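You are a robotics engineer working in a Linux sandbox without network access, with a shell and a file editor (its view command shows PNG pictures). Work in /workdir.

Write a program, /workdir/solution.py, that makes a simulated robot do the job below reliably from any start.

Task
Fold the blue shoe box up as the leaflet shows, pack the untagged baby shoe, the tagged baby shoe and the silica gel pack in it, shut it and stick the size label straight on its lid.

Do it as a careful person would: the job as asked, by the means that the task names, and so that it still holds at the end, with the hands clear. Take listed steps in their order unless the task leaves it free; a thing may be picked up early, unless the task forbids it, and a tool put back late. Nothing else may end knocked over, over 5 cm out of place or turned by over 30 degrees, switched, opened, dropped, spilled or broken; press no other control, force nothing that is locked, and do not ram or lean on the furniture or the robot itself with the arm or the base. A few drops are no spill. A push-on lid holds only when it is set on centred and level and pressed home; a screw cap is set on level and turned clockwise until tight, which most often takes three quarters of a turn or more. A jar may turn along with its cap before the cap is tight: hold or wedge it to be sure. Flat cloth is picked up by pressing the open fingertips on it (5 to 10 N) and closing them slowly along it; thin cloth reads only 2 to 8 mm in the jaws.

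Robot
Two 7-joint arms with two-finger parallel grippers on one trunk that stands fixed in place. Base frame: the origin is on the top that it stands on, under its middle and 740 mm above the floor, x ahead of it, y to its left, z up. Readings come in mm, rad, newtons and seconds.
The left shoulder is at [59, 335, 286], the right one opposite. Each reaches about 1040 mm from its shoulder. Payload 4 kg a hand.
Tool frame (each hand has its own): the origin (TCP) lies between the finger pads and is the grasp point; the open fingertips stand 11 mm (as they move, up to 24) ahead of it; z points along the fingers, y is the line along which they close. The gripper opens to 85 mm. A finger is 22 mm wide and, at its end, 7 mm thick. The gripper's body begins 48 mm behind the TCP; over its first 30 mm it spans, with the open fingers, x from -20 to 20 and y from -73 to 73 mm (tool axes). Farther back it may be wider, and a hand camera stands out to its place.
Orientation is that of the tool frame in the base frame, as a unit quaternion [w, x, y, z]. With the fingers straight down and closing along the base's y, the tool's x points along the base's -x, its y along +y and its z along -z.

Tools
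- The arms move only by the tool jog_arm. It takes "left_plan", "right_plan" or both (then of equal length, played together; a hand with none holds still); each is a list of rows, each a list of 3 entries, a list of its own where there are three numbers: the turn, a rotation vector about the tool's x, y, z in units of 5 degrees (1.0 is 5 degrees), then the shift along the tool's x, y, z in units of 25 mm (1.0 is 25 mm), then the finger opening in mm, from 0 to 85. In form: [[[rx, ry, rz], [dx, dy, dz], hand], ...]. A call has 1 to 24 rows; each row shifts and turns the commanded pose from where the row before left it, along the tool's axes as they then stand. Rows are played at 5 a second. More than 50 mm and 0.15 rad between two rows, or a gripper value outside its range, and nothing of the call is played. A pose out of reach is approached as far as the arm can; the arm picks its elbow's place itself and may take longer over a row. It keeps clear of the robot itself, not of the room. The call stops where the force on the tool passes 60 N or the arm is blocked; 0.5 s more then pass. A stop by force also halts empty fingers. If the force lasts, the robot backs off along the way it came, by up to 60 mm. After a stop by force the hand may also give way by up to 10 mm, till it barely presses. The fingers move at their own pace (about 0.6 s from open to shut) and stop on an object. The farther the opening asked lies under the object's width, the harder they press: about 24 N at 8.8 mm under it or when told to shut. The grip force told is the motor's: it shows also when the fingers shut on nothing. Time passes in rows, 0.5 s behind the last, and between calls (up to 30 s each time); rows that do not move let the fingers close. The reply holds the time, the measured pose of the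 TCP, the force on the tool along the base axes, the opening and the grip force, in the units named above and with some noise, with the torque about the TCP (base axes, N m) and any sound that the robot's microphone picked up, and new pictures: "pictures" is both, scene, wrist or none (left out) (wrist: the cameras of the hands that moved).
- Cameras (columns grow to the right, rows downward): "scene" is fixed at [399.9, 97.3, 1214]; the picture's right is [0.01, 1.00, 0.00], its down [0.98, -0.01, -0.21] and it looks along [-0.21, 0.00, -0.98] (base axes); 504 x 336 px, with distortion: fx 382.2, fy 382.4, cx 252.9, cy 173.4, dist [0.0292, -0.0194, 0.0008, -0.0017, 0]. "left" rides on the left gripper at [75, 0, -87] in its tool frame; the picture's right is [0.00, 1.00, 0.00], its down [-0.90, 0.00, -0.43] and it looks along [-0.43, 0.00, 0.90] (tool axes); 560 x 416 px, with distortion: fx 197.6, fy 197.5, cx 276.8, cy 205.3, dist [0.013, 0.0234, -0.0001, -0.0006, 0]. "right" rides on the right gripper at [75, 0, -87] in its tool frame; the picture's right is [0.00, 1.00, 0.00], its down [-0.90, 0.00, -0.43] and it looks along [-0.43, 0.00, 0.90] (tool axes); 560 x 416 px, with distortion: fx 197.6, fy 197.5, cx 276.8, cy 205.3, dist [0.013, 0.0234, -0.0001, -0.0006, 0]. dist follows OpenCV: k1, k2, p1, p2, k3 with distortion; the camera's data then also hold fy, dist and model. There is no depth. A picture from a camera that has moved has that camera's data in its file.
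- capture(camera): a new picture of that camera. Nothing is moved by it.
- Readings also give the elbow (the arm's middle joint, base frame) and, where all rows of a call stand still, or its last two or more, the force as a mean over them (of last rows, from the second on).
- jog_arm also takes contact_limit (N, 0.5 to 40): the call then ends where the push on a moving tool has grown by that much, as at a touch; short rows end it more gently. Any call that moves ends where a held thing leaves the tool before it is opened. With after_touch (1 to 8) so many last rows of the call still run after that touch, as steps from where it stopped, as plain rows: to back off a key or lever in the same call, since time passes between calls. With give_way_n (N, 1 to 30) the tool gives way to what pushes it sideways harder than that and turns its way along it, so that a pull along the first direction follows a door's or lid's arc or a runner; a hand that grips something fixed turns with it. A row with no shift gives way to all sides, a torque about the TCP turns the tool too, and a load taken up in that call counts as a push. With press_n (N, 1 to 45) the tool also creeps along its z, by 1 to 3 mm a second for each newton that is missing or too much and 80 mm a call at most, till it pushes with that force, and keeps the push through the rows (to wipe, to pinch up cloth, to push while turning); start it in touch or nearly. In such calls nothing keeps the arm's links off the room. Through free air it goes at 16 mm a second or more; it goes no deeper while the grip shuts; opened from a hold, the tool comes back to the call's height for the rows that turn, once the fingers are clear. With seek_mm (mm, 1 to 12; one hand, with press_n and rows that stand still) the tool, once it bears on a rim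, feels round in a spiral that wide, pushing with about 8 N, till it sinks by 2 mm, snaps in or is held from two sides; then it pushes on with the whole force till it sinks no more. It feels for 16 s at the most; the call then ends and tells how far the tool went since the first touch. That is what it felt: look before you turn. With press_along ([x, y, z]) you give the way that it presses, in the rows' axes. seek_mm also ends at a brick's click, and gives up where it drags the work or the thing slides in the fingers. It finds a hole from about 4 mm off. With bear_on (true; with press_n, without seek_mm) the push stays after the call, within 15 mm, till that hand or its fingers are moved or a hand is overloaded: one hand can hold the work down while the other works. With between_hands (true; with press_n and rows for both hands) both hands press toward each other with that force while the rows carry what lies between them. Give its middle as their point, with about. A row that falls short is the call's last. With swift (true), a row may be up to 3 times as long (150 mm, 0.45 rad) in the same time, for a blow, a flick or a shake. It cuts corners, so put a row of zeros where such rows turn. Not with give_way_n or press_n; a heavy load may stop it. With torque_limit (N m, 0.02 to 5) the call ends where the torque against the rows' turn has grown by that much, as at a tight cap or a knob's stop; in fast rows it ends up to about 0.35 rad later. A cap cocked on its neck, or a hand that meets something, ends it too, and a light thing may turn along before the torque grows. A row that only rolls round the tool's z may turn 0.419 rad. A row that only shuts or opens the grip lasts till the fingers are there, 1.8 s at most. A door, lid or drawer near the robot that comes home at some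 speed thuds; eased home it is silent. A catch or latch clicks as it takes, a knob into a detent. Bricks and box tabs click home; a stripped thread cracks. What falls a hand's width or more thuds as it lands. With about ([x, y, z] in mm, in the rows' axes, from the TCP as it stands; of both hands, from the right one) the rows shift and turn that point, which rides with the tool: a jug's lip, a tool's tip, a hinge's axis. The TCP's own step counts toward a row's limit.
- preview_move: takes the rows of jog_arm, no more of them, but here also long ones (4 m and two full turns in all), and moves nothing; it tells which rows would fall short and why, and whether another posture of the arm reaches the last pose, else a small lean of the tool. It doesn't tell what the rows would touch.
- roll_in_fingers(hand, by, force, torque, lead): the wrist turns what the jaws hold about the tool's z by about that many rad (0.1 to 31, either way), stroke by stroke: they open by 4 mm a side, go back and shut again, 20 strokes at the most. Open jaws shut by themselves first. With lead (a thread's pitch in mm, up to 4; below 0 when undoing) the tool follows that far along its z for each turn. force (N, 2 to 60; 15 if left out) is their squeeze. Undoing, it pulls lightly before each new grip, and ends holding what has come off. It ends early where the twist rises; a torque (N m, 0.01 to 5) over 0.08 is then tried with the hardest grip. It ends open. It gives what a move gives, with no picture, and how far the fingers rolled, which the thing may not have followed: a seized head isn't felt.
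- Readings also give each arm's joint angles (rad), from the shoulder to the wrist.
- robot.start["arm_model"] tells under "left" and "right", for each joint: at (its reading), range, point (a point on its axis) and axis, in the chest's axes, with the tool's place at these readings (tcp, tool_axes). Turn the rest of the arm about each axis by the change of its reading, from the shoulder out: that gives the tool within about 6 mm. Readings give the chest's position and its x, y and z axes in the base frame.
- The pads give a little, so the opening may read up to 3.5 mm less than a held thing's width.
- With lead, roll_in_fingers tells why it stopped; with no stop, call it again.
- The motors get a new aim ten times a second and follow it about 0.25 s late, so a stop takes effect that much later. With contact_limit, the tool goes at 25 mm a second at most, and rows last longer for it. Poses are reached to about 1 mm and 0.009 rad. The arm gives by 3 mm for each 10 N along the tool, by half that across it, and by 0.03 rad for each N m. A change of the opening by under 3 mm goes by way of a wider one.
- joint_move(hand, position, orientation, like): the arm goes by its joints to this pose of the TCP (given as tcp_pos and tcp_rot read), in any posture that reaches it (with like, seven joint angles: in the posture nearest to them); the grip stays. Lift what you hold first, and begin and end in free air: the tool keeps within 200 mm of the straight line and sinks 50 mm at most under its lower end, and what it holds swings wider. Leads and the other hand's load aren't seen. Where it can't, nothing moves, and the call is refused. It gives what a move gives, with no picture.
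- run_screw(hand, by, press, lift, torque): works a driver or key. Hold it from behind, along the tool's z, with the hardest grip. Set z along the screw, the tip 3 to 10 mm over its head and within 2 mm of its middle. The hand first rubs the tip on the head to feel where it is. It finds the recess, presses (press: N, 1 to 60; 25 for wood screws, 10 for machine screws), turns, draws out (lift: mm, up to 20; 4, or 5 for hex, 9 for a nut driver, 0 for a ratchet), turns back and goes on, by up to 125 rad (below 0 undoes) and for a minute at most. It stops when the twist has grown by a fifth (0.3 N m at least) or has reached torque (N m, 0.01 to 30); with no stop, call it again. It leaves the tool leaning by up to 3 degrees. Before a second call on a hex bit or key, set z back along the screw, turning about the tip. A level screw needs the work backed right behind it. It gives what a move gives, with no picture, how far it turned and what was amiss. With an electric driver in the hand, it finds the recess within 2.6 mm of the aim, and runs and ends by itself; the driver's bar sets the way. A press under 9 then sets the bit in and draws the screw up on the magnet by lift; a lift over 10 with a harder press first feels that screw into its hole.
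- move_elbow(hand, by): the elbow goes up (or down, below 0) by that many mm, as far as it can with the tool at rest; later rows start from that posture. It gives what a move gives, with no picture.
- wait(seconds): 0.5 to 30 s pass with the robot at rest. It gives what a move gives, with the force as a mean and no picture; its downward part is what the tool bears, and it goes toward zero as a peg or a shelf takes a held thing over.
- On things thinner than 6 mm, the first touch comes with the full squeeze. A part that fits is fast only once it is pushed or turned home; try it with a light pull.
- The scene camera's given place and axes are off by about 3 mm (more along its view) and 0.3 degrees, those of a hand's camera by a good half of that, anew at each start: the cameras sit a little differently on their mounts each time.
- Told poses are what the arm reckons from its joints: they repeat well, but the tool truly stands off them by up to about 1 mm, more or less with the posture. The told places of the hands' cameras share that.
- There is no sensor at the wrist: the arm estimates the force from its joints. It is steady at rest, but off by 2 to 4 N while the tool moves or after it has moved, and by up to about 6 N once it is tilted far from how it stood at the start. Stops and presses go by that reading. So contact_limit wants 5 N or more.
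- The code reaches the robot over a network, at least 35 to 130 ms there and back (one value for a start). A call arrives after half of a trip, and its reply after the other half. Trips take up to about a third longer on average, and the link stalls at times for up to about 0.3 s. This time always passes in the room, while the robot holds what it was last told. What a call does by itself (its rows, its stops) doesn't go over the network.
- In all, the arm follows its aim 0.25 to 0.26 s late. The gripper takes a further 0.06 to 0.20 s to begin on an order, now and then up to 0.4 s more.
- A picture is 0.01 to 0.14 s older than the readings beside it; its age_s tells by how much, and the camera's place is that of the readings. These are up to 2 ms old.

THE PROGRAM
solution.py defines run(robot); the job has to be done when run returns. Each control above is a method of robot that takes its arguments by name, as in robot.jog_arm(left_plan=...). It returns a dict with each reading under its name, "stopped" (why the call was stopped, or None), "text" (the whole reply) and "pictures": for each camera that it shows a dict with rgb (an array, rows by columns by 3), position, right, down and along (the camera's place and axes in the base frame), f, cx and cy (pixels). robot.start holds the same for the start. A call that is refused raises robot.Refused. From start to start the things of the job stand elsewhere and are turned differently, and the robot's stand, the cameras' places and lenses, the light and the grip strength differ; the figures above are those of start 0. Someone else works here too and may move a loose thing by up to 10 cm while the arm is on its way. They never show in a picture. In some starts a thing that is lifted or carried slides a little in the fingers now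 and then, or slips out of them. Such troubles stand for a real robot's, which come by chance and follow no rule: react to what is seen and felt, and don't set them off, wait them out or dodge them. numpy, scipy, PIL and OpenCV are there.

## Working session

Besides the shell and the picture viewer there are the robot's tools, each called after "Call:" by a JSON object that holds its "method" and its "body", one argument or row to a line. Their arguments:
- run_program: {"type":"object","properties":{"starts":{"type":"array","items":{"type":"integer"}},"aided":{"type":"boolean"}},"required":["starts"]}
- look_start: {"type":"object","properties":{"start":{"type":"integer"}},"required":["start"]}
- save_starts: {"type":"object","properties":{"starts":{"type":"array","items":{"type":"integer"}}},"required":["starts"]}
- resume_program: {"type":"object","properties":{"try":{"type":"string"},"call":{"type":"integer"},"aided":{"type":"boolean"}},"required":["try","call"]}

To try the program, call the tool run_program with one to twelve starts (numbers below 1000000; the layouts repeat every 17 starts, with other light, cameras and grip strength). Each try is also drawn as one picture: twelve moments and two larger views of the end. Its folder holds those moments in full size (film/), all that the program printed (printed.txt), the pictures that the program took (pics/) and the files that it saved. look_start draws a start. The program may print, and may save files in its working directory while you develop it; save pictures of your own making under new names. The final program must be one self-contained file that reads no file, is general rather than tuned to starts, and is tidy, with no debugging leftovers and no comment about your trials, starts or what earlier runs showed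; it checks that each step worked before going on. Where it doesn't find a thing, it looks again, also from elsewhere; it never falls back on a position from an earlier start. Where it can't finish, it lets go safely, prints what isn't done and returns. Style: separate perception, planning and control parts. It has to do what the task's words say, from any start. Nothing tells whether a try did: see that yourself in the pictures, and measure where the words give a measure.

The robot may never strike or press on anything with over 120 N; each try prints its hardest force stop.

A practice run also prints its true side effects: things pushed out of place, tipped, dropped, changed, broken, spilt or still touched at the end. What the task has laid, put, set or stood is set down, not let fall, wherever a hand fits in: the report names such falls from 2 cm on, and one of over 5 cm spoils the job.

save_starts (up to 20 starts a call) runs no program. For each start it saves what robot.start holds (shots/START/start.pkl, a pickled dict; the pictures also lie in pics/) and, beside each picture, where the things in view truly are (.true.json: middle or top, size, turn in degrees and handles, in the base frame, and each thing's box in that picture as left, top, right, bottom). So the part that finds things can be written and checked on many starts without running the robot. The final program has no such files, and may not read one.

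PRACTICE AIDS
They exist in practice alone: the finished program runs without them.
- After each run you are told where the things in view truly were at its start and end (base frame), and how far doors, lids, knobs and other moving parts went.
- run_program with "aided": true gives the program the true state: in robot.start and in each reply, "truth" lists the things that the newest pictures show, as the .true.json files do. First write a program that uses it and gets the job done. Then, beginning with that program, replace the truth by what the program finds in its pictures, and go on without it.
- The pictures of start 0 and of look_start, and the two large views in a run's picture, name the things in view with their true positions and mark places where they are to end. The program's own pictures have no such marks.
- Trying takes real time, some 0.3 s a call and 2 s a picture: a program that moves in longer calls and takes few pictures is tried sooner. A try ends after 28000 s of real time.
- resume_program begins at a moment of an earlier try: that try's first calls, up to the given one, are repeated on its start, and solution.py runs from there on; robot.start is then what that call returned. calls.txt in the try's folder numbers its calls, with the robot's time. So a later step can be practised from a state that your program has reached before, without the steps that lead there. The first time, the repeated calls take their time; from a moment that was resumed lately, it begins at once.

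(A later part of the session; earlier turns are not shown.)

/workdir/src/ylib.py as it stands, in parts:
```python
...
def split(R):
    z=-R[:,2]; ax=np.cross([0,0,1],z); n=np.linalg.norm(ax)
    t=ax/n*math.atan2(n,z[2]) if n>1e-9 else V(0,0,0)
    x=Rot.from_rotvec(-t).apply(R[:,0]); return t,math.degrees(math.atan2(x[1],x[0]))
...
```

```bash
cd /workdir; for s in 82; do echo "#### $s"; grep -v "^   ? " runs/067_start$s/log.txt | cut -c1-220 | head -130; done
```

```text
#### 82
== 0 find the things call 0 t0
 1 t6 view_from> 24 l [300. 330. 420.] r3 j0.2/0.2 el19 r [ 300. -330.  420.] r-8 j0.5/0.4 el42
 5 t9 view_from> 7 l [330. 560. 330.] r-6 j0.5/0.6 el26 r [ 330. -560.  330.] r8 j0.8/0.9 el39
 9 t23 view_box> 20 r [137.  96. 241.] r10 j-0.0/-0.0 el10 l [290. 377. 241.] r-9 j0.3/0.3 el14
 12 t37 close_view> 22 l [ 86. 658. 166.] r-19 j0.7/1.0 el93 r [ 400. -600.  330.] r14 j0.6/0.9 el83
  SEE#11 untagged shoe True (array([ 84.3, 656.7,  70.9]), array([ 0.2,  1.9, -1.1])) ([86.0, 656.0, 31.0], 72.0, 0)
 14 t44 close_view> 6 l [166. 527. 166.] r-17 j0.7/0.8 el4 r [ 400. -600.  330.] r14 j0.6/0.9 el82
  SEE#12 tagged shoe True (array([ 165. ,  528.1, -114.2]), array([ 0.3, -0.9,  1.8])) ([166.0, 528.0, 31.0], -116.0, 0)
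 16 t58 close_view> 18 l [ 72.  -7. 166.] r50 j-0.2/-0.3 el33 r [ 400. -600.  330.] r14 j0.6/0.9 el82
  SEE#13 silica gel pack False False ([33.0, 569.0, 13.0], -177.0, 0)
 18 t61 close_view> 7 l [ 80.  95. 166.] r41 j-0.3/-0.3 el14 r [ 400. -600.  330.] r14 j0.6/0.9 el82
  SEE#14 silica gel pack False False ([33.0, 569.0, 13.0], -177.0, 0)
 20 t65 view_from> 11 l [300. 330. 420.] r8 j0.6/0.4 el46 r [ 300. -330.  420.] r-7 j0.5/0.4 el40
 24 t77 close_view> 12 l [ 78. 101. 166.] r-3 j-0.2/-0.3 el11 r [ 400. -600.  330.] r14 j0.6/0.9 el84
  SEE#18 silica gel pack False False ([33.0, 569.0, 13.0], -177.0, 0)
 26 t81 close_view> 12 l [ 74.  -8. 166.] r49 j-0.2/-0.3 el33 r [ 400. -600.  330.] r14 j0.6/0.9 el84
  SEE#19 silica gel pack False False ([33.0, 569.0, 13.0], -177.0, 0)
 28 t86 view_from> 19 l [330. 560. 330.] r-6 j0.6/0.7 el26 r [ 330. -560.  330.] r8 j0.7/0.9 el41
 32 t99 close_view> 19 l [ 72.  -7. 166.] r49 j-0.2/-0.3 el33 r [ 400. -600.  330.] r14 j0.6/0.9 el83
  SEE#23 silica gel pack False False ([33.0, 569.0, 13.0], -177.0, 0)
 34 t102 close_view> 7 l [ 75. 102. 166.] r42 j-0.3/-0.3 el10 r [ 400. -600.  330.] r14 j0.6/0.9 el83
  SEE#24 silica gel pack False False ([33.0, 569.0, 13.0], -177.0, 0)
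 36 t107 view_from> 23 l [520. 330. 350.] r119 j0.4/0.6 el58 r [ 520. -330.  350.] r-103 j0.7/1.2 el147
 40 t120 close_view> 12 l [160. 248. 147.] r127 j0.2/0.3 el27 r [ 400. -600.  330.] r14 j0.6/0.9 el84
  SEE#28 silica gel pack False False ([33.0, 569.0, 13.0], -177.0, 0)
 42 t123 close_view> 6 l [170.  -1. 166.] r158 j0.1/0.2 el10 r [ 400. -600.  330.] r14 j0.6/0.9 el84
  SEE#29 silica gel pack False False ([33.0, 569.0, 13.0], -177.0, 0)
 44 t129 view_from> 22 l [120. 650. 330.] r-92 j-1.1/-1.9 el262 r [ 120. -650.  330.] r141 j0.7/0.8 el9
 48 t138 close_view> 13 l [ 32. 569. 166.] r-47 j-1.2/-1.6 el219 r [ 400. -600.  330.] r14 j0.6/0.9 el82
  SEE#33 silica gel pack True (array([ 32.4, 569.1,   3.5]), array([ 0.6, -0.1,  0.5])) ([33.0, 569.0, 13.0], -177.0, 0)
 50 t149 close_view> 17 r [207. -90. 216.] r32 j-0.1/-0.1 el5 l [400. 600. 330.] r24 j-0.7/-1.1 el125
  SEE#34 size label True (array([ 205.9,  -90.3, -125.4]), array([0.3, 0.1, 0.6])) ([206.0, -90.0, 75.0], -126.0, 0)
  blank [-0.3  0.4  0.5] [4.5 4.5 1.5]
== 1 put the blank in reach call 51 t149
  PLAN choose_place (1, array([375., 194., 100.])) 11s
  PLAN choose_clearing (array([260., 280.,   0.]), {'tagged shoe': Option(effort=0, frame=None, action=None)}) 12s
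  PLAN choose_spot (np.float64(60.35743001931655), 'left', Frame(x=np.float64(400.0), y=np.float64(760.0), yaw=np.float64(-114.17853318193386))) 1s
 52 t168 come_to> 17 l [197. 531. 152.] r-2 j-0.8/-1.1 el182 r [ 400. -600.  330.] r14 j0.6/0.8 el81
  SEE#35 tagged shoe True (array([ 164.2,  528. , -114.8]), array([ 0.8, -1.6,  1.2])) ([166.0, 528.0, 31.0], -116.0, 0)
 54 t171 come_to> 1 l [197. 531. 152.] r-1 j-0.8/-1.1 el186 r [ 400. -600.  330.] r14 j0.6/0.8 el81
 55 t172 pick_up 2 l e[ 0.8 -0.5  1.8] F[ 2. -0.  0.] w22.2 r5
  NEAR#36 tagged shoe q0.74 n125 [-0.2  0.2  0.1] [-0.7  1.6 -1.2]
   ! 57 ["stopped in row 6 (left hand): the force on the tool changed by as much as was asked; the commanded pose now lies on the row's line, as far along as the tool got"]
 57 t175 pick_up 6 l e[0. 0. 0.] F[ 2. -1.  3.] w22.2 r11
  TROUBLE Trouble('the fingers met something on their way to the tagged shoe') ['set_aside', 'pick_up']
  state#37 {}
 61 t181 let_go 13 l e[ 0.7  0.8 -1.2] F[0. 0. 0.] w75.3 r-8
  PLAN choose_spot (np.float64(60.490653213581425), 'left', Frame(x=np.float64(400.0), y=np.float64(760.0), yaw=np.float64(-114.8071035084065))) 2s
 62 t188 come_to> 24 l [117. 568. 166.] r61 j-0.6/-0.7 el55 r [ 400. -600.  330.] r14 j0.6/0.8 el81
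  SEE#40 tagged shoe True (array([ 158.7,  516. , -101.1]), array([ 1. , -0.1, -0.1])) ([159.0, 517.0, 31.0], -101.0, 0)
  PLAN choose_spot (np.float64(60.55208803900658), 'left', Frame(x=np.float64(400.0), y=np.float64(760.0), yaw=np.float64(-101.14720485193914))) 1s
 64 t196 come_to> 23 l [190. 526. 152.] r5 j-0.8/-1.1 el185 r [ 400. -600.  330.] r14 j0.6/0.8 el81
  SEE#41 tagged shoe True (array([156.9, 517.8, -99.8]), array([-0.4, -2.2,  1.2])) ([159.0, 517.0, 31.0], -101.0, 0)
 66 t197 come_to> 1 l [188. 529. 152.] r5 j-0.8/-1.1 el187 r [ 400. -600.  330.] r14 j0.6/0.8 el81
 67 t198 pick_up 2 l e[-0.2  1.7 -1.6] F[ 2. -1.  1.] w22.2 r12
  NEAR#42 tagged shoe q0.63 n104 [ 0.3 -0.2 -0.2] [ 0.4  2.2 -1.2]
 69 t201 pick_up 5 l e[ 0.5  1.5 -1.6] F[ 2. -2.  0.] w22.2 r18
 70 t203 pick_up 6 l e[ 0.   1.5 -1.6] F[ 2.  1. -2.] w7.0 r12
 71 t206 carry_over_slot> 11 l [377. 781. 162.] r-31 j-0.3/-0.9 el131
 72 t207 set_down 3 l e[-0.3  0.6 -1.5] F[ 1. -1. -1.] w7.0 r-30
 73 t211 set_down 8 l e[ 0.1  0.5 -0.8] F[2. 0. 1.] w7.0 r-25
 74 t214 set_down 8 l e[0.7 0.8 0.2] F[ 4. -0.  2.] w17.9 r-32
  PLAN pushers [('left', array([-140. ,   16.2,   22.1])), ('right', array([140. ,  10. ,  21.1]))] 0s
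 76 t220 push_blank> 25 l [320. 336. 133.] r85 j-0.4/-0.5 el58 r [180.  93. 134.] r70 j-0.1/-0.2 el36
 77 t222 push_blank 6 l e[0.  1.7 3.9] F[ 4. -1. 14.] w0.0 r97 r e[-0.1  0.2  5.3] F[ 2.  0. 11.] w0.0 r66
 79 t228 push_blank 26 l e[ 0.1  0.7 -0.6] F[ 2. -0. -2.] w0.0 r70 r e[0.3 0.8 1.3] F[ 1.  0. -1.] w0.0 r64
  LOOK#43 push_blank moved[-4.7 -5.1  0.5] err[ 0.6  0.2 -0.1] q0.93 n428 0.5s 
  PLAN pushers [('left', array([-140. ,   16.2,   22.1])), ('right', array([ 60. , 200. ,  21.1]))] 0s
 82 t231 push_blank> 6 l [291. 410. 133.] r73 j-0.4/-0.4 el48 r [359. 147. 134.] r88 j-0.1/-0.2 el35
 83 t233 push_blank 6 l e[-0.5  1.   3.8] F[ 4. -1. 14.] w0.0 r89 r e[0.2 0.1 5.2] F[ 4. -0. 10.] w0.0 r86
 85 t239 push_blank 25 l e[-0.1  1.1  0.1] F[2. 0. 1.] w0.0 r59 r e[0.  0.7 0.9] F[ 1. -0. -1.] w0.0 r55
  LOOK#45 push_blank moved[-0.8  4.   2. ] err[ 0.7 -0.4 -0.1] q0.92 n467 0.6s 
  PLAN pushers [('left', array([-140. ,   10. ,   21.1])), ('right', array([ 60. , 200. ,  21.1]))] 0s
 88 t244 push_blank> 14 l [341. 404. 134.] r120 j-0.2/-0.2 el20 r [310. 130. 134.] r66 j-0.0/-0.1 el16
 89 t246 push_blank 6 l e[-1.2  1.4  5.4] F[ 5. -1. 18.] w0.0 r125 r e[0.2 0.4 5.1] F[3. 2. 8.] w0.0 r66
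 90 t251 push_blank 24 l e[-0.6  1.3  0.6] F[2. 1. 0.] w0.0 r106 r e[-0.4  0.4  1.1] F[ 1.  0. -2.] w0.0 r34
  LOOK#47 push_blank moved[1.4 5.6 3.2] err[ 0.4 -0.5  0.2] q0.95 n442 0.6s 
  PLAN pushers [('left', array([-140. ,   10. ,   21.1])), ('right', array([ 60. , 200. ,  21.1]))] 0s
 93 t253 push_blank> 2 l [379. 370. 134.] r113 j-0.3/-0.3 el39 r [257. 123. 134.] r47 j0.0/0.1 el7
 94 t255 push_blank 6 l e[-2.2  0.8  5.4] F[ 4.  2. 17.] w0.0 r121 r e[-0.   0.1  5.2] F[ 3.  3. 10.] w0.0 r48
 95 t260 push_blank 24 l e[-1.5  0.7 -0.2] F[ 0.  0. -1.] w0.0 r100 r e[-1.2 -0.1  1. ] F[-1. -0. -2.] w0.0 r12
  LOOK#49 push_blank moved[2.1 4.6 2.4] err[ 1.   0.3 -0.1] q0.94 n427 0.4s 
  PLAN pushers [('left', array([-140. ,   10. ,   21.1])), ('right', array([ 60. , 206.2,  23.2]))] 0s
 98 t262 push_blank> 3 l [403. 322. 134.] r105 j-0.4/-0.5 el57 r [199. 130. 133.] r34 j0.1/0.1 el13
 99 t264 push_blank 6 l e[-2.8  0.4  5.4] F[ 4.  0. 16.] w0.0 r115 r e[-0.8  0.3  5. ] F[ 1.  2. 11.] w0.0 r39
 100 t270 push_blank 24 l e[-1.9  0.2  0.1] F[ 0.  1. -1.] w0.0 r93 r e[-0.3  0.2  0.7] F[ 1.  1. -1.] w0.0 r-3
  LOOK#51 push_blank moved[2.4 4.1 3.1] err[ 1.  -0.2 -0.2] q0.93 n334 0.5s 
  PLAN pushers [('left', array([30. ,  8.7, 23.5])), ('right', array([-60. , 200. ,  21.1]))] 0s
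 103 t272 push_blank> 5 l [250. 334. 131.] r50 j-0.7/-0.9 el123 r [269. 123. 134.] r23 j0.3/0.5 el78
 104 t274 push_blank 6 l e[-2.6  0.   5.1] F[-2.  2. 20.] w0.0 r53 r e[-0.2 -0.8  5.3] F[ 1.  4. 10.] w0.0 r28
 105 t279 push_blank 24 l e[-2.  -1.1 -0.9] F[-1. -0.  2.] w0.0 r42 r e[ 0.  -0.6  1. ] F[ 1. -0. -2.] w0.0 r-11
  LOOK#53 push_blank moved[37.8  9.5 19.1] err[-0.3  0.3 -0.3] q0.96 n376 0.8s 
  PLAN pushers [('left', array([30. ,  8.7, 23.5])), ('right', array([-60. , 200. ,  21.1]))] 0s
 108 t282 push_blank> 4 l [237. 346. 131.] r43 j-0.6/-0.8 el108 r [241. 135. 134.] r17 j0.4/0.6 el88
 109 t284 push_blank 6 l e[-2.8 -0.8  5. ] F[-1.  2. 24.] w0.0 r49 r e[-0.1 -0.3  5.2] F[ 1.  4. 12.] w0.0 r23
 111 t290 push_blank 26 l e[-2.4 -1.1 -0.8] F[-0.  1. -1.] w0.0 r39 r e[-0.3 -0.4  0.4] F[-0. -0. -0.] w0.0 r-13
  LOOK#55 push_blank moved[41.1 10.4 18.1] err[-0.1  0.  -0.1] q0.95 n367 0.5s 
  PLAN pushers [('left', array([30. ,  8.7, 23.5])), ('right', array([-60. , 200. ,  21.1]))] 0s
 114 t293 push_blank> 4 l [234. 352. 131.] r38 j-0.6/-0.7 el97 r [223. 141. 134.] r12 j0.4/0.6 el93
 115 t295 push_blank 6 l e[-2.6 -0.3  5.2] F[ 0.  2. 24.] w0.0 r44 r e[-1.  -0.9  5.2] F[-2.  4. 12.] w0.0 r18
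 116 t300 push_blank 24 l e[-3.  -1.3 -1.4] F[-0.  1. -0.] w0.0 r37 r e[-1.1 -1.1  0.6] F[0. 1. 0.] w0.0 r-10
  LOOK#57 push_blank moved[33.3  8.  14.7] err[-0.3  0.8  0.2] q0.96 n368 0.5s 
  PLAN pushers [('left', array([30. ,  8.7, 23.5])), ('right', array([-60. , 200. ,  21.1]))] 0s
 119 t302 push_blank> 3 l [239. 352. 131.] r37 j-0.5/-0.7 el96 r [218. 142. 134.] r10 j0.4/0.6 el98
 120 t304 push_blank 6 l e[-3.1 -0.9  4.9] F[-2.  1. 22.] w0.0 r41 r e[-1.1 -0.8  5.4] F[-0.  3. 13.] w0.0 r16
 121 t310 push_blank 24 l e[-2.7 -0.9 -0.8] F[-1. -1.  2.] w0.0 r36 r e[-0.5 -1.3  1. ] F[-1.  0. -1.] w0.0 r-12
  LOOK#59 push_blank moved[31.2  7.7 13.6] err[-0.6  0.5  0.1] q0.96 n353 0.5s 
  PLAN pushers [('left', array([140. ,  -1.3,  23.5])), ('right', array([-60. , 200. ,  21.1]))] 0s
 124 t312 push_blank> 4 l [158. 421. 131.] r18 j-0.5/-0.6 el71 r [211. 143. 134.] r7 j0.4/0.7 el102
 125 t314 push_blank 6 l e[-2.7 -0.5  5.2] F[ 1.  1. 22.] w0.0 r26 r e[-0.4 -1.1  5.2] F[-0.  4. 12.] w0.0 r13
 126 t319 push_blank 24 l e[-2.6 -1.4 -1. ] F[-0.  2. -1.] w0.0 r20 r e[-0.7 -1.7  1.3] F[-1.  1. -0.] w0.0 r-14
  LOOK#61 push_blank moved[ 0.3 -9.1  3.5] err[ 0.   0.3 -0.2] q0.95 n387 0.5s 
  PLAN pushers [('left', array([140. ,  -1.3,  23.5])), ('right', array([-140. ,   10. ,   21.1]))] 0s
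 129 t322 push_blank> 6 l [213. 431. 131.] r20 j-0.4/-0.6 el82 r [398. 221. 134.] r1 j0.2/0.7 el82
 130 t324 push_blank 6 l e[-2.9 -1.8  5.1] F[-1.  2. 23.] w0.0 r27 r e[-0.6 -1.7  5.3] F[-0.  3.  8.] w0.0 r5
 131 t329 push_blank 24 l e[-2.2 -1.7 -1. ] F[ 3.  0. -0.] w0.0 r15 r e[ 0.2 -1.4  0.5] F[-1.  0. -0.] w0.0 r-19
  LOOK#63 push_blank moved[ -1.4 -10.4   2.6] err[-0.3  0.   0.5] q0.93 n365 0.4s 
  PLAN pushers [('left', array([140. ,   3.8,  23.2])), ('right', array([-140. ,   10. ,   21.1]))] 0s
 134 t331 push_blank> 3 l [267. 433. 133.] r16 j-0.5/-0.6 el76 r [377. 175. 134.] r-12 j0.3/0.8 el114
 135 t333 push_blank 6 l e[-1.5 -2.8  5.1] F[-0.  2. 20.] w0.0 r28 r e[-0.1 -1.7  5.4] F[-2.  4. 10.] w0.0 r-8
 136 t338 push_blank 20 l e[-1.6 -2.7 -0.8] F[-0.  1.  1.] w0.0 r8 r e[ 0.5 -1.4  1. ] F[-0.  1. -0.] w0.0 r-32
  LOOK#65 push_blank moved[-0.5 -8.7  3. ] err[0.1 0.  0.2] q0.94 n378 0.4s 
  TROUBLE Trouble('the flat box could not be turned round') ['turn_blank']
  state#67 {}
 142 t345 let_go 13 l e[-0.7 -2.5 -0.2] F[-2.  0.  0.] w52.6 r-0
 143 t351 let_go 13 r e[ 0.4 -1.1  0.8] F[-2.  1. -2.] w52.6 r-38
  PLAN choose_place (1, array([375., 194., 100.])) 10s
  PLAN pushers [('left', array([140. ,   3.8,  23.2])), ('right', array([-140. ,   10. ,   21.1]))] 0s
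 144 t362 push_blank> 4 l [307. 425. 133.] r11 j-0.5/-0.6 el88 r [345. 147. 134.] r-23 j0.4/0.8 el134
 145 t364 push_blank 6 l e[-1.4 -3.8  5.1] F[-3.  3. 19.] w0.0 r22 r e[ 0.5 -1.4  5.3] F[-2.  2. 10.] w0.0 r-18
```

```bash
cd /workdir; cat p/c3_places.py
```

```text
# ======================================================================================
# Planning: where the box stands for each stretch of the job
# ======================================================================================

FACING = 90                                 # the box's yaw with its lid toward the robot


def hand_on(frame, side):
    return 'left' if side * sin(frame.yaw) > 0 else 'right'


def short(wanted, margin):
    return max(0., wanted - margin)


def lack(weight, wanted, margin):
    return weight * short(wanted, margin) if margin > -25 else math.inf


def arm_margin(hand, p, R):
    """How well an arm reaches all these poses, the last joint's range included."""
    return min(reach_margin(hand, p, R).min(), 2 * (172 - np.abs(arm_posture(hand, p, R)[2]).max()))


def awkwardness(hand, ways, solids, clear=12):
    """A cost for waypoints near the limits of the arm or near solids."""
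    return short(25, arm_margin(hand, *stacked(ways))) + 3 * short(clear, solids.clearance(*hand_cloud(ways)))


class Stretch:
    """What some scripts need of the box's place: reach, room, and the table under the points they press on.

    At the points in `brinks` a finger works beside the card, on the table or beyond it, but not at its edge.
    `skew` is the cost of each degree by which the box does not face the robot.
    """

    def __init__(self, side, scripts, states, feet, brinks=(), skew=0.):
        self.side, self.skew = side, skew
        self.feet, self.brinks = (vec(*((u * side, v, 0) for u, v in points)).reshape(-1, 3) for points in (feet, brinks))
        ways, self.pairs = {1: [], -1: []}, []
        for worker, script in scripts:
            work, hold = ([on_side(worker, way) for way in run] for run in script.ways())
            for own, run in ((worker, work), (-worker, hold)):
                ways[own] += in_rows(run[0], run) if run else []
            if hold:
                self.pairs += [{worker: one, -worker: two} for one, two in [(work[0], hold[0]), *itertools.product(work[::5], hold[2:3])]]
        self.poses = {own: stacked(run) for own, run in ways.items()}
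        self.hands = thinned(*hand_cloud(ways[1] + ways[-1]))
        self.box = box_cloud(states)

    def costs(self, frame, table):
        """What the table and the robot itself make a place cost, the cheapest to reckon first."""
        yield self.skew * short(abs(wrap(frame.yaw - FACING)), 10)
        yield lack(2, 30, table.inside(frame.place(self.feet)).min())
        yield sum(2 * short(30, abs(inside + 4)) for inside in table.inside(frame.place(self.brinks)))
        for own, (p, R) in self.poses.items():
            margin = arm_margin(hand_on(frame, own), frame.place(p), spin(frame.yaw) @ R)
            yield lack(1, 25, margin) + 3 * short(-9, margin)
        yield self.crowding(frame, STAND, self.box[self.box[:, 2] > 10])
        yield self.crowding(frame, Solids(clutter=table), self.box, trust=0.65)
        gap = min((gap_between({hand_on(frame, own): [frame.way(way)] for own, way in pair.items()}) for pair in self.pairs), default=50)
        yield short(25, gap) + 4 * short(-5, gap)

    def crowding(self, frame, solids, box, trust=1.):
        """Solids that may be thought larger than they are up where the hands pass are trusted less."""
        to_box = solids.clearance(frame.place(box))
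        to_hands = 15 - trust * short(15, solids.clearance(frame.place(self.hands[0]), self.hands[1]))
        return lack(3, 20, to_box) + lack(3, 15, to_hands) + 5 * max(short(8, to_box), short(0, to_hands))


def first_stretch(side):
    return Stretch(side, [(side, front_wall_script()), (-side, back_wall_script()), (side, ears_script(True)),
                          (side, side_wall_script())],
                   [{'front': 86, 'back': angle} for angle in (0, 8, 16, 25, 40, 60, 85)],
                   [(-22, 10), (WALL_MIDDLE, -5), (-180, 90), (250, 35)], [(45, -141.5)])


def second_stretch(side):
    holding = Script({'hold': [wall_grip(z, 30, 0) for z in (55, 130)]})
    return Stretch(side, [(side, ears_script(False)), (side, side_wall_script()), (-side, holding)],
                   [{**WALLS_UP, **side_folded(-side)}], [(WALL_MIDDLE, -5), (-WALL_MIDDLE, -5), (250, 35)])


def last_stretch(side):
    inside = Script({'in': [tips_at((u, 0, 40), down(OUT), 22) for u in (-70, 70)]})
    return Stretch(side, [(side, lid_script()), (-side, flap_script()), (side, wing_script()), (-side, wing_script()),
                          (side, inside), (-side, inside)], [OPEN_BOX], [(108, -40), (-108, -40)], skew=0.7)


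def frames_along(corners):
    path = []
    for one, two in zip(corners, corners[1:]):
        steps = math.ceil(one.distance(two) / 20)
        path += [one.toward(two, (i + 1) / steps) for i in range(steps)]
    return path


def slide_path(start, goal, cloud, room):
    """How much room is missing on the roomiest of a few ways to slide the box, and its frames."""
    wanted = min(15, room.clearance(start.place(cloud)) - 2)
    best = (math.inf, None)
    for corners in ((start, goal), (start, goal._replace(yaw=start.yaw), goal), (start, start._replace(x=goal.x), goal),
                    (start, start._replace(y=goal.y), goal), (start, start._replace(yaw=goal.yaw), goal)):
        path = frames_along(corners)
        missing = short(wanted, min((room.clearance(frame.place(cloud)) for frame in path), default=wanted))
        best = min(best, (missing, path), key=by_cost)
        if missing == 0:
            break
    return best


TIGHT = 150                                 # from this cost on, the best place is sought more finely


class Placing(NamedTuple):
    """A stretch, the frames through which the box is slid for it, and what is done with each thing beforehand."""
    stretch: Stretch
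    path: list
    options: dict


class Option(NamedTuple):
    """A thing is left, or moved by some action. Its frame is then this one, or None if it is set aside."""
    effort: float
    frame: object
    action: object = None


def staying(things):
    return {name: [Option(0, frame)] for name, frame in things.items()}


def room_amid(things, table):
    return sum((thing_solids(name, frame) for name, frame in things.items() if frame), Solids(clutter=table))


def choose_place(stretches, box, folds, table, options):
    """The best placing for one of the stretches, given the options for each thing on the table."""
    def cost_of(stretch, place, name, option):
        return option.effort + (stretch.crowding(place, thing_solids(name, option.frame), stretch.box) if option.frame else 0)

    def improved(least, best, places, stretches):
        for place, stretch in itertools.product(sorted(places, key=box.distance), stretches):
            cost, chosen = box.distance(place) / 25 + 10 * (place is not box), {}
            for more in stretch.costs(place, table):
                cost += more
                if cost >= least:
                    break
            for name, each in options.items():
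                if cost < least:
                    more, chosen[name] = min(((cost_of(stretch, place, name, option), option) for option in each), key=by_cost)
                    cost += more
            if cost < least:
                room = room_amid({name: option.frame for name, option in chosen.items()}, table)
                missing, path = slide_path(box, place, cloud, room)
                if missing < 12 and cost + 3 * missing < least:
                    least, best = cost + 3 * missing, Placing(stretch, path, chosen)
        return least, best

    cloud = box_cloud([folds])
    grid = itertools.product(range(250, 640, 15), range(-400, 401, 25), range(-60, 61, 10))
    least, best = improved(1000, None, [box] + [Frame(x, y, wrap(10 * round(box.yaw / 10) + turn)) for x, y, turn in grid], stretches)
    if best is None:
        raise Trouble('there is no place where both arms can work on the box')
    if least > TIGHT and best.path:
        grid = itertools.product(range(-25, 26, 5), range(-24, 25, 6), range(-9, 10, 3))
        least, best = improved(least, best, [Frame(*vec(*best.path[-1]) + shift) for shift in grid], [best.stretch])
    return best


BLANK_MIDDLE, BLANK_RADIUS = Frame(0, 63, 0), 292       # the circle round the flat blank


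def faces_away(box):
    return abs(wrap(box.yaw - FACING)) > 75


def choose_pivot(box, table, things):
    """The point about which the blank is best turned round."""
    def cost(point):
        gaps = {name: thing_solids(name, frame).clearance(point[None]) for name, frame in things.items()}
        return (norm(point - box.frame(BLANK_MIDDLE).origin) / 25 + short(150, table.inside(point))
                + 3 * short(BLANK_RADIUS + 15, min(gaps.pop(LABEL), table.to_clutter(point[None])[0]))
                + sum(min(30, 3 * short(BLANK_RADIUS + 15, gap)) for gap in gaps.values()))

    return min((vec(x, y, 0) for x in range(220, 460, 10) for y in range(-350, 351, 10)), key=cost)


def turning_path(box, pivot):
    """The frames through which the blank's middle is brought to the pivot and its lid turned toward the robot."""
    middle = box.frame(BLANK_MIDDLE)
    path = frames_along((middle, Frame(*pivot[:2], box.yaw), Frame(*pivot[:2], FACING)))
    return [frame.frame(BLANK_MIDDLE.inverse()) for frame in path]


def pushers(path, room):
    """For each hand, the waypoints (box's frame) with which the flat blank is best pressed and slid along a path."""
    def ranked(hand, side):
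        choices = []
        for (u, v), camera, tilt in itertools.product(((140, 10), (90, 20), (30, 20), (70, 105), (60, 200)),
                                                      (FRONT, OUT, BACK), (0, 15, -15, 28, -28)):
            R = lean(FRONT, tilt) @ down(camera)
            press = {name: [on_side(side, way) for way in run] for name, run in pressing((u, v), R, 3 - tip_corner(R)).items()}
            low = [frame.way(press['press'][-1]) for frame in path]
            ways = low + [frame.way(press['start'][0]) for frame in (path[0], path[-1])]
            cost = (140 - u) / 20 + abs(tilt) / 3 + abs(camera - FRONT) / 60 + awkwardness(hand, ways, room + STAND, 15) \
                + short(25, room.clutter.inside(stacked(low)[0]).min())
            choices.append((cost, press))
        return sorted(choices, key=by_cost)[:15]

    def cost(pair):
        ends = [[frame.way(press['press'][-1]) for _, press in pair] for frame in (path[0], path[-1])]
        gap = min(gap_between({'left': [left], 'right': [right]}) for left, right in ends)
        crossed = max(right.p[1] - left.p[1] for left, right in ends)
        return (pair[0][0] + pair[1][0] + 1.5 * short(60, gap) + 2 * short(20, gap) + short(crossed, -40) / 3
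                + short(260, norm(ends[0][0].p - ends[0][1].p)) / 12)

    pairs = [pair for side in (1, -1) for pair in itertools.product(ranked('left', side), ranked('right', -side))]
    return dict(zip(HANDS, (press for _, press in min(pairs, key=cost))))
```

```bash
cd /workdir; for s in 82; do echo "#### $s"; grep -v "^   ? " runs/067_start$s/log.txt | cut -c1-220 | tail -n +130; done; grep -c . runs/067_start82/log.txt; ls runs | grep -E "_start(14|31|48|65|82|99)$"
```

```text
#### 82
 145 t364 push_blank 6 l e[-1.4 -3.8  5.1] F[-3.  3. 19.] w0.0 r22 r e[ 0.5 -1.4  5.3] F[-2.  2. 10.] w0.0 r-18
 146 t370 push_blank 24 l e[-0.9 -2.9 -1. ] F[-1.  4.  0.] w0.0 r26 r e[ 0.6 -1.4  0.9] F[-1. -0. -1.] w0.0 r-10
  LOOK#70 push_blank moved[-3.4  0.  -0.3] err[-0.1 -0.   0.5] q0.94 n407 0.6s 
  PLAN pushers [('left', array([140. ,  10. ,  21.1])), ('right', array([-140. ,   10. ,   21.1]))] 1s
 149 t372 push_blank> 2 l [332. 350. 134.] r24 j-0.6/-0.7 el66 r [378.  74. 134.] r-13 j0.5/0.9 el140
 150 t374 push_blank 6 l e[-0.6 -3.5  5.5] F[-1.  3. 22.] w0.0 r43 r e[-0.7 -0.9  5.4] F[-5.  4. 12.] w0.0 r-7
 151 t376 push_blank 10 l e[-1.  -3.4 -0.9] F[0. 1. 1.] w0.0 r30 r e[ 0.8 -0.8  1.1] F[-0.  0.  0.] w0.0 r-10
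  LOOK#72 push_blank moved[-0.  -0.2 -0. ] err[ 0.1  0.3 -0.1] q0.95 n419 0.5s 
== 2 fold up the front and back walls call 153 t376
 155 t381 fold_front_wall> 12 l [488. 265. 143.] r113 j-0.2/-0.2 el36
 157 t382 fold_front_wall> 3 r [355. 167. 133.] r-10 j0.5/0.8 el126
  LOOK#74 fold_front_wall moved[-0.1 -0.2 -0.1] err[-0.1  0.1 -0.2] q0.97 n497 0.5s front?=1/0 
 160 t385 fold_front_wall 8 r e[ 0.4 -2.2 15.2] F[-7.  7. 28.] w0.0 r3
 161 t388 lift_edge 10 l e[-1.4 -5.8  0.6] F[-1. -4.  2.] w56.2 r116
 162 t389 lift_edge 6 l e[-1.6 -2.6 -0.8] F[-1.  1. -0.] w55.8 r115
 163 t391 lift_edge 7 l e[-1.1 -2.1  0.1] F[-1.  3.  2.] w55.8 r110
  LOOK#76 fold_front_wall moved[ 1.2 -0.3  0.4] err[0.1 0.  0.1] q0.94 n264 0.6s front?=0/0 
 166 t397 fold_front_wall 20 l e[-1.3 -3.1 -0.9] F[-1.  2.  2.] w55.8 r120
 168 t412 fold_front_wall 8 l e[-1.  -2.9 -0.2] F[-2.  2.  1.] w40.6 r113
 169 t414 fold_front_wall 7 r e[ 0.4 -1.4  0.8] F[-1.  1. -2.] w0.0 r-10
  LOOK#78 fold_front_wall moved[-0.  -0.3 -0.2] err[ 0.1 -0.3 -0.1] q0.71 n363 0.4s front?=48/0 rfe=-13/0 
  TROUBLE Trouble('the front wall did not stay folded') ['fold_front_wall', 'expect_fold']
  state#80 {}
 175 t421 let_go 13 l e[-0.9 -2.3 -0.4] F[-2.  1.  1.] w85.0 r109
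 176 t427 let_go 13 r e[ 0.7 -0.9  0.6] F[ 0.  1. -2.] w52.6 r-19
 178 t428 fold_front_wall> 3 l [489. 266. 143.] r113 j-0.2/-0.2 el38
 180 t430 fold_front_wall> 3 r [356. 168. 133.] r-10 j0.5/0.8 el126
  LOOK#83 fold_front_wall moved[0.1 0.  0. ] err[ 0.2 -0.3 -0.1] q0.97 n499 0.5s front?=0/0 
 183 t433 fold_front_wall 8 r e[ 1.4 -1.7 15.3] F[-6.  7. 25.] w0.0 r2
 184 t435 lift_edge 10 l e[-1.6 -6.1  0.7] F[-1. -3.  1.] w56.2 r115
 185 t437 lift_edge 6 l e[-1.7 -2.7 -0.1] F[-3.  0. -2.] w55.4 r115
 186 t439 lift_edge 7 l e[-1.8 -3.3 -0.1] F[-2.  1.  0.] w55.4 r110
  LOOK#85 fold_front_wall moved[ 1.3 -0.   0.3] err[0.6 0.9 0.2] q0.94 n260 0.6s front?=-0/0 
 189 t444 fold_front_wall 20 l e[-1.4 -3.4 -0.4] F[-3. -1.  3.] w55.4 r121
 191 t459 fold_front_wall 8 l e[-1.6 -3.5 -0.2] F[-4.  2.  0.] w40.6 r113
 192 t461 fold_front_wall 7 r e[ 0.8 -1.   1.4] F[ 0.  0. -0.] w0.0 r-10
  LOOK#87 fold_front_wall moved[-0.7 -1.  -0.2] err[-0.  -0.1  0. ] q0.71 n359 0.6s front?=48/0 rfe=-13/0 
  TROUBLE Trouble('the front wall did not stay folded') ['fold_front_wall', 'expect_fold']
  state#89 {}
 198 t468 let_go 13 l e[-1.  -2.8  0.1] F[-3.  0. -1.] w85.0 r110
 199 t474 let_go 13 r e[ 1.1 -1.1  0.5] F[-0. -1. -1.] w52.6 r-19
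 201 t477 fold_front_wall> 3 l [490. 267. 143.] r112 j-0.2/-0.2 el34
 203 t479 fold_front_wall> 3 r [357. 169. 133.] r-10 j0.4/0.8 el122
  LOOK#92 fold_front_wall moved[ 0.2  0.  -0. ] err[ 0.2 -0.1 -0. ] q0.97 n499 0.6s front?=0/0 
 206 t482 fold_front_wall 8 r e[ 1.7 -1.9 15.3] F[-7.  6. 26.] w0.0 r3
 207 t484 lift_edge 10 l e[-1.3 -6.1  0.8] F[ 1. -5.  2.] w56.2 r115
 208 t486 lift_edge 6 l e[-1.3 -3.9 -0.4] F[-1.  2.  2.] w55.4 r115
 209 t489 lift_edge 7 l e[-1.3 -2.7  0.2] F[-2.  1.  0.] w55.4 r109
  LOOK#94 fold_front_wall moved[ 0.7 -0.3  0.2] err[-0.2 -0.2  0.2] q0.94 n264 0.6s front?=0/0 
 212 t494 fold_front_wall 20 l e[-1.3 -2.9 -0.4] F[-1. -0.  1.] w55.4 r120
 214 t509 fold_front_wall 8 l e[-0.9 -3.4 -0.4] F[-0.  0. -1.] w40.6 r114
 215 t511 fold_front_wall 7 r e[ 0.7 -1.4  0.7] F[-0.  0. -0.] w0.0 r-10
  LOOK#96 fold_front_wall moved[ 0.1 -0.2 -0.2] err[-0.  -0.4  0. ] q0.71 n359 0.5s front?=48/0 rfe=-13/0 
  TROUBLE Trouble('the front wall did not stay folded') ['long_walls', 'with_retries', 'fold_front_wall', 'expect_fold']
  state#98 {}
 221 t518 let_go 13 l e[-0.8 -3.4 -0.4] F[-1.  1.  0.] w85.0 r109
 222 t524 let_go 13 r e[ 1.  -1.3  0.7] F[ 1.  0. -1.] w52.6 r-19
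186
002_start14
003_start14
004_start14
054_start14
055_start14
059_start14
062_start31
063_start31
064_start31
064_start48
067_start65
067_start82
```

View /workdir/runs/067_start82/film.png

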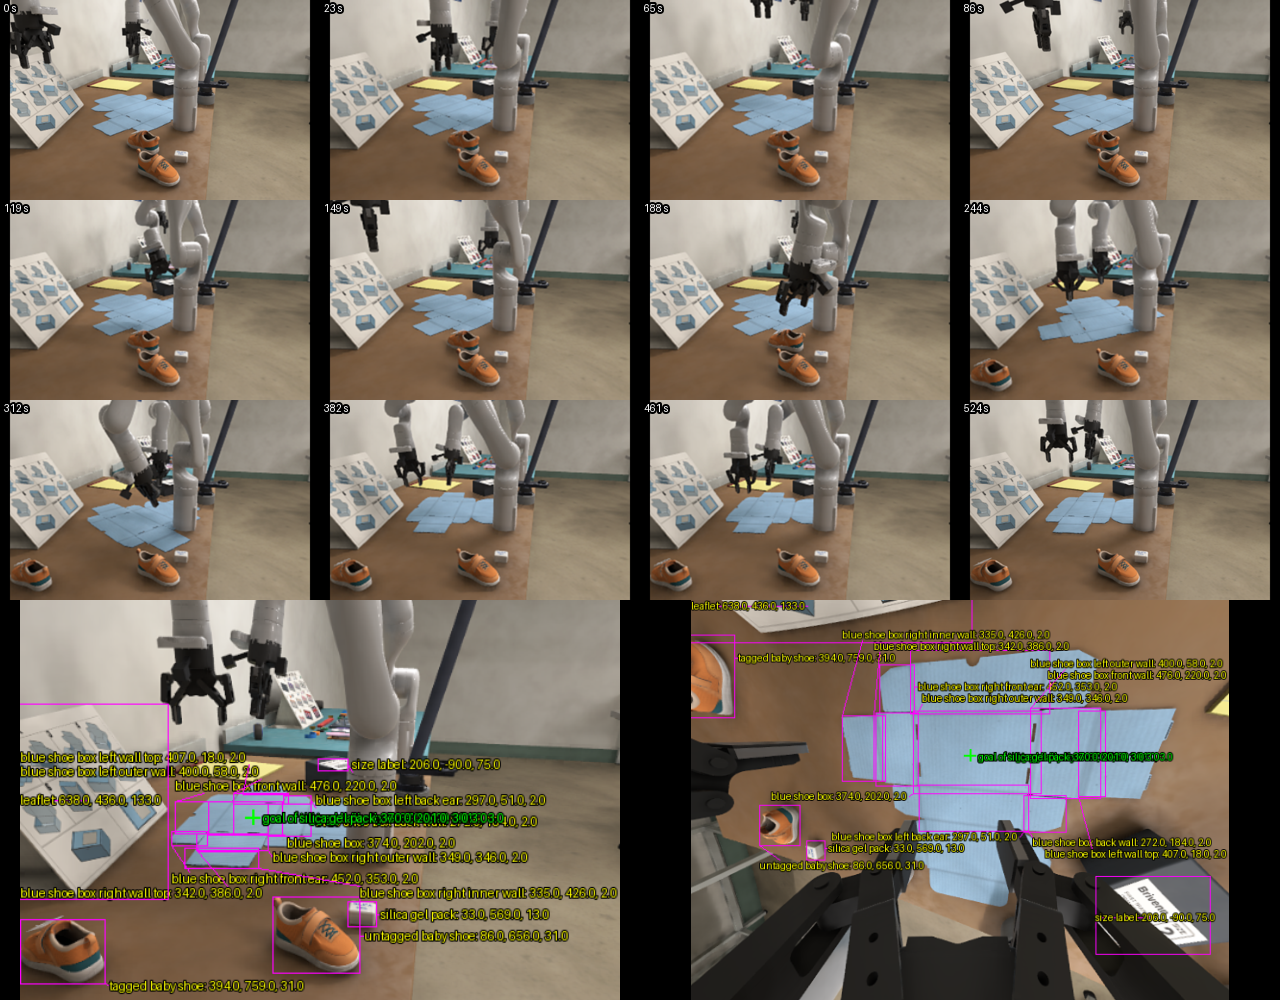

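```bash
cd /workdir; cat p/d3_crew.py; cat > /tmp/drift.py <<'E'
import re,glob,sys,numpy as np
for f in sorted(glob.glob('/workdir/runs/06[47]_start*/log.txt')):
    out=[]
    for l in open(f):
        if l.startswith('=='): out.append('|'+l.split()[1]); continue
        m=re.match(r'\s*\d+ t\d+ (pick_up 2|peel_label 1|peel_label 2|let_go 13|fold_ears 22) ([lr]) e\[([^\]]*)\]',l)
        if m:
            e=np.array(m.group(3).split(),float); out.append('%s%.1f/%.1f'%(m.group(2),np.hypot(*e[:2]),e[2]))
    print(f.split('/')[3],' '.join(out))
E
python /tmp/drift.py
```

```text
class Crew:
    """The two hands at a script: the one on the given side of the box works, the other one holds."""

    def __init__(self, cell, side, script):
        self.cell, self.arms, self.side, self.script = cell, cell.arms, side, script
        self.worker, self.holder = hand_on(cell.box, side), hand_on(cell.box, -side)

    def approach(self, work=None, hold=None):
        """Travel to these waypoints."""
        self.cell.travel({hand: self.cell.box.way(on_side(self.side, way))
                          for hand, way in ((self.worker, work), (self.holder, hold)) if way is not None})

    def move(self, ways, hand=None, **how):
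        return self.arms.move(self.cell.box, {hand or self.worker: [on_side(self.side, way) for way in ways]}, **how)

    def work(self, *names, **how):
        return self.move([way for name in names for way in self.script.work[name]], **how)

    def hold(self, *names):
        self.move([way for name in names for way in self.script.hold[name]], self.holder)

    def steepen_back_wall(self, angle):
        """The holding hand, which has the back wall by its ear, turns the wall further up."""
        box = self.cell.box
        way = self.arms.told[self.holder].turned(lean(box.yaw + FRONT, angle), box.place((0, 66.5, CARD / 2)))
        self.arms.move(BASE, {self.holder: [way._replace(rows=3)]})

    def expect_card(self, what, hand=None, limits=(1.8, 6.5)):
        if not limits[0] < self.arms.width(hand or self.worker) < limits[1]:
            raise Trouble(f'{what} is not between the fingers')

    def lift_edge(self):
        """Feel for the panel's free edge, press against it and swing it up."""
        edge, box = self.script.edge, self.cell.box
        out = spin(box.yaw) @ (edge.out * (self.side, 1, 1))
        spot = box.place((edge.point + edge.out * edge.length) * (self.side, 1, 1))
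        level = -4 if self.cell.table.inside(spot) < -30 else -0.7
        for squeeze in (5.2, 6.8, 8.4, 10.5):
            told = edge.length - 7
            self.move(edge.beside(level) + [edge.against(told, level)])
            for _ in range(4):
                felt = told + self.arms.lag(self.worker) @ out
                if felt - told > squeeze - 0.8:
                    break
                told = felt - squeeze - 0.5
                self.move([edge.against(told, level)])
            arc = edge.arc(felt, felt - told, level)
            self.move(arc[:6])
            if norm(self.arms.lag(self.worker)) > 2.5:
                self.move(arc[6:])
                return
            self.move([edge.finger(edge.length + 9, 25, 6)])
        raise Trouble('the edge of a panel could not be lifted')
064_start18 |0 |1 r0.7/-1.3 |2 |3 |4 l1.4/-4.0 |5 |6 r0.4/0.6 |7 r0.7/1.0 |8 r1.3/0.8 |9 l0.0/0.0
064_start31 |0 |1 l0.5/2.2 |2 |3 |4 r1.0/-3.6 r1.5/-3.6 r1.9/-2.7 r1.7/-4.4 l0.7/-1.5 r2.8/-3.5
064_start35 |0 |1 r0.2/1.1 |2 |3 |4 l2.2/-1.9 |5 |6 r1.3/-1.0 |7 r1.7/0.2 |8 r0.5/1.1 |9 l0.0/0.0
064_start39 |0 |1 l0.5/0.2 |2 |3 |4 r1.5/-2.5 |5 |6 l0.5/-1.7 |7 l0.7/0.8 |8 l0.3/-0.2 |9 |10 l2.2/0.3 l0.0/-2.2 l2.1/0.9 l2.3/0.8 l2.6/0.7 l2.4/0.6 l2.2/0.2 l2.3/0.8 l1.9/0.5 l2.0/0.8 l1.6/0.8 l2.0/0.6 l2.6/1.2 l2.2/0.7 l2.4/1.0 l2.1/0.7 l2.0/0.1 l2.1/0.6 l2.8/0.3 l2.1/1.5 l1.6/1.1 |END
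064_start40 |0 |1 |2 |3 |4 r0.6/-2.2 |5 |6 l1.1/-0.7 |7 l0.9/-0.0 l0.6/0.2 l0.9/-0.0 |8 r1.6/0.4 |9 |10 l0.8/-0.0 l0.3/0.5 l0.6/-0.3 l0.7/0.2 l0.5/0.1 l0.5/-0.6 l0.4/-0.3 l0.5/-0.4 l0.8/-0.4 l0.6/-0.1 l0.9/0.5 l0.9/-0.5 l0.5/-0.3 l0.6/-0.3 l0.8/-0.4 l0.6/-0.4 l5.8/-5.2 r0.0/0.0
064_start42 |0 |1 |2 |3 |4 r1.3/-2.6 |5 |6 l0.7/-2.2 |7 l1.1/-1.4 |8 l1.0/-2.5 |9 |10 l1.6/-1.8 l2.1/-6.3 l0.4/-5.0 l0.9/-4.8 l1.4/-2.0 l1.5/-1.4 l1.0/-1.8 l1.5/-1.9 l1.6/-1.7 l1.6/-1.3 l1.6/-1.7 l1.9/-1.4 l1.7/-1.7 l1.8/-1.9 l1.5/-1.9 l1.9/-1.3 l1.5/-1.5 l1.9/-1.6 l1.7/-1.5 |END
064_start44 |0 |1 |2 |3 |4 l0.4/-2.5 |5 |6 r0.2/-0.4 |7 r0.9/-0.8 |8 r1.3/0.2 |9 |10 l2.7/1.0 l3.5/1.2 l3.3/1.2 l3.2/1.6 l3.7/1.2 l3.2/1.0 l3.8/1.2 l3.8/1.1 l3.7/1.3 l3.6/0.9 l3.6/0.6 l3.3/1.0 l3.5/0.9 l3.7/0.7 l3.5/0.6 l3.3/1.1 l3.4/0.5 l3.8/0.5 |END
064_start45 |0 |1 |2 |3 |4 l1.0/-3.6 |5 |6 r0.6/-0.0 |7 r1.5/-0.2 |8 r0.7/0.6 |9 |10 l2.5/-1.5 l2.2/-0.8 l1.7/-1.1 l1.7/-0.7 l1.4/-1.1 l1.7/-1.0 l1.8/-1.1 l1.5/-1.1 l2.6/-0.5 l2.0/-1.2 l1.5/-0.7 l1.8/-0.9 l1.7/-0.7 l1.6/-1.2 l1.6/-0.8 l1.5/-1.1 l1.3/-0.8 l2.1/-0.4 l2.2/0.1 |END
064_start46 |0 |1 l0.5/-0.7 |2 |3 |4 r0.9/-3.5 |5 |6 l0.6/0.4 l0.5/-0.3 l0.2/-0.6 |7 l2.5/-0.0 |8 l1.0/0.8 |9 |10 l0.3/-0.3 l0.4/0.1 l0.6/0.0 l0.1/-0.4 l0.8/0.4 l0.5/-0.6 l0.4/0.2 l0.8/-0.0 l0.7/0.1 l0.5/-0.3 l0.3/0.6 l0.2/0.5 l0.4/0.3 l0.3/0.2 l0.4/-0.0 l0.8/0.1 l0.9/-0.1 l0.9/0.4 l0.4/0.4 |END
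064_start47 |0 |1 |2 |3 |4 l1.4/-3.1 |5 |6 r0.8/-0.9 |7 r0.4/-1.5 |8 r0.9/0.1 |9 |10 l1.5/-0.5 l2.4/-0.3 l2.3/-0.0 l2.3/0.1 l2.5/-0.4 l2.2/-0.2 l2.4/0.3 l2.3/-0.1 l2.8/-0.3 l2.7/-0.0 l2.8/-0.0 l2.5/0.3 l2.7/-0.1 l2.6/0.3 l2.6/-0.4 l2.4/-0.1 l2.6/-0.4 l2.4/0.1 |END
064_start48 |0 |1 l1.0/-0.6 |2 |3 |4 r0.9/-2.3 r1.9/-1.6 r1.5/-3.2 r2.0/-3.5 r1.7/-3.9 l1.3/-0.3 r3.0/-4.4
064_start66 |0 |1 |2 |3 |4 l0.3/-1.1 |5 |6 r0.4/-0.8 |7 r0.8/-0.8 |8 r0.3/-0.8 |9 |10 l1.8/-2.3 l1.9/-2.4 l2.1/-2.0 l2.2/-2.4 l1.6/-2.1 l3.0/-2.0 l1.9/-2.2 l2.2/-2.7 l2.4/-1.9 l2.2/-2.7 l2.3/-2.0 l2.5/-2.2 l2.3/-2.5 l1.8/-2.3 l2.1/-2.6 l2.5/-2.3 l2.4/-2.3 l2.5/-1.7 |END
067_start52 |0 |1 r0.1/0.2 |2 |3 |4 l0.3/-0.8 |5 |6 r2.1/-2.0 |7 r1.5/-2.3 |8 r1.5/-0.9 |9 |10 l0.9/-2.7 l0.7/-3.0 l1.2/-3.0 l0.5/-2.8 l1.1/-3.0 l1.1/-3.4 l1.1/-3.4 l1.1/-2.4 l0.7/-2.9 l0.9/-2.9 l0.8/-2.8 l0.6/-3.2 l0.6/-3.3 l1.1/-3.2 l0.8/-3.6 l0.6/-3.3 l0.3/-2.8 |END
067_start53 |0 |1 |2 |3 |4 l0.9/-2.4 l0.3/-1.0 r0.5/-0.1
067_start54 |0 |1 |2 |3 |4 l1.0/-2.4 |5 |6 r1.2/-0.5 |7 r0.4/-0.1 |8 r1.3/0.7 |9 |10 l1.7/-0.1 l1.7/0.2 l1.3/-0.0 l1.3/-0.5 l1.2/0.1 l1.2/-0.1 l1.6/-0.4 l1.7/0.6 l1.6/-0.0 l1.6/0.2 l1.6/0.7 l1.6/0.3 l1.9/0.2 l1.5/0.5 l1.7/0.4 l1.6/-0.1 l1.8/0.1 l2.0/0.4 |END
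067_start55 |0 |1 |2 |3 |4 l1.6/-3.0 |5 |6 l0.6/0.6 |7 l0.7/3.0 |8 l0.5/1.4 |9 |10 l1.3/-0.8 l2.1/-0.4 l2.1/-0.9 l2.0/-0.3 l1.7/-0.4 l1.9/-0.4 l2.0/-0.5 l1.7/-0.4 l1.7/-0.4 l2.0/-1.0 l1.9/-0.7 l2.0/-0.9 l1.8/-0.6 l1.7/-0.7 l1.7/-0.8 l1.6/-0.5 l1.6/-0.9 l1.5/-0.7 |END
067_start56 |0 |1 l1.3/-1.1 |2 |3 |4 r0.1/-3.3 |5 |6 l1.6/-0.4 |7 l0.9/1.4 |8 l1.0/0.5 |9 |10 l2.3/1.1 l1.7/1.5 l1.8/1.3 l1.8/1.9 l1.7/1.4 l1.7/2.0 l1.6/1.5 l1.7/1.6 l1.7/1.9 l1.8/1.6 l2.0/1.8 l2.0/1.7 l1.3/2.0 l1.7/1.4 l1.7/2.1 l1.6/1.9 l1.2/2.2 l1.4/2.1 l1.8/2.2 l1.8/1.9 l1.8/1.9 |END
067_start57 |0 |1 |2 |3 |4 r1.0/-2.7 |5 |6 l1.0/0.4 |7 l1.9/0.5 |8 l0.9/0.2 |9 |10 l0.2/-0.6 l0.6/-0.5 l0.2/-0.5 l0.1/0.0 l0.6/-0.2 l0.1/-0.7 l0.4/-0.5 l0.3/-0.1 l0.4/-0.5 l0.8/0.2 l0.6/-0.5 l0.6/0.1 l0.4/-0.4 l0.6/-0.3 l0.3/-0.5 l0.6/-0.2 l0.5/-0.7 l0.3/-0.3 |END
067_start65 |0 |1 l1.4/0.3 |2 |3 |4 r0.3/-3.1 |5 |6 l0.3/2.8 l0.8/0.1 l0.7/-0.2 |7 l0.4/-0.2 |8 l0.6/0.3 |9 |10 l1.0/2.0 l1.6/-0.9 l1.6/0.2 l1.8/-0.6 l1.8/-0.7 l1.6/-0.6 l2.2/-0.5 l1.9/-1.2 l1.6/-0.4 l1.4/-0.9 l1.9/-0.4 l1.7/0.0 l1.6/-0.7 l1.5/-0.4 l1.3/-0.5 l1.3/-0.3 l1.4/-0.7 l1.3/-0.6 l1.2/0.0 l0.9/-0.0 l1.2/-0.6 l2.0/0.1 l1.7/-0.1 l1.7/-0.4 l1.7/-0.2 l1.8/-0.7 l1.5/0.1 l1.4/-0.6 l1.5/-0.5 l1.6/-0.4 l1.4/-0.8 l1.4/-0.9 l1.7/-0.3 l1.7/-0.2 l1.7/-0.8 l1.6/-0.9 l1.5/-0.2 l1.3/0.1 l1.3/-0.9 |END
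067_start68 |0 |1 |2 |3 |4 r1.0/-2.2 l0.6/0.1 r0.6/-0.4
067_start69 |0 |1 r0.4/0.4 r0.2/0.5 r0.7/0.4 |2 |3 |4 l2.0/-2.4 |5 |6 r1.2/0.5 |7 r0.6/1.6 r1.4/-0.8 r0.9/-1.7 |8 r1.3/-2.0 |9 l2.7/-1.2 r1.1/0.1
067_start75 |0 |1 |2 |3 |4 r0.9/-2.3 |5 |6 l0.7/1.8 |7 l0.6/1.5 |8 l0.8/1.4 |9 |10 l2.5/3.0 l1.8/3.3 l1.4/4.3 l1.7/4.3 l1.6/3.9 l1.4/3.4 l2.2/4.1 l2.0/3.6 l1.5/3.6 l1.7/3.9 l1.8/3.6 l1.3/3.9 l2.3/4.6 l2.1/3.6 l1.9/3.8 l1.7/4.3 l1.6/3.6 l2.0/4.2 l1.2/4.1 |END
067_start82 |0 |1 l0.9/1.8 l1.1/-1.2 l1.7/-1.6 l2.6/-0.2 r1.2/0.8 |2 l2.5/-0.4 r1.1/0.6 l3.0/0.1 r1.6/0.5 l3.5/-0.4 r1.6/0.7
067_start83 |0 |1 |2 |3 |4 l1.4/-2.3 |5 |6 r0.9/-0.2 |7 r0.6/-0.1 |8 r0.3/-0.9 |9 |10 l0.8/-0.7 l0.8/-0.7 l1.2/-0.9 l0.9/-1.0 l0.3/-1.3 l1.1/-1.1 l1.3/-0.3 l1.5/-1.3 l0.3/-0.9 l0.9/-1.2 l0.9/-1.0 l1.3/-1.2 l1.1/-1.2 l1.0/-0.4 l1.3/-0.5 l1.2/-0.9 l0.4/-0.4 l0.6/-0.6 l1.0/-0.5 |END
```

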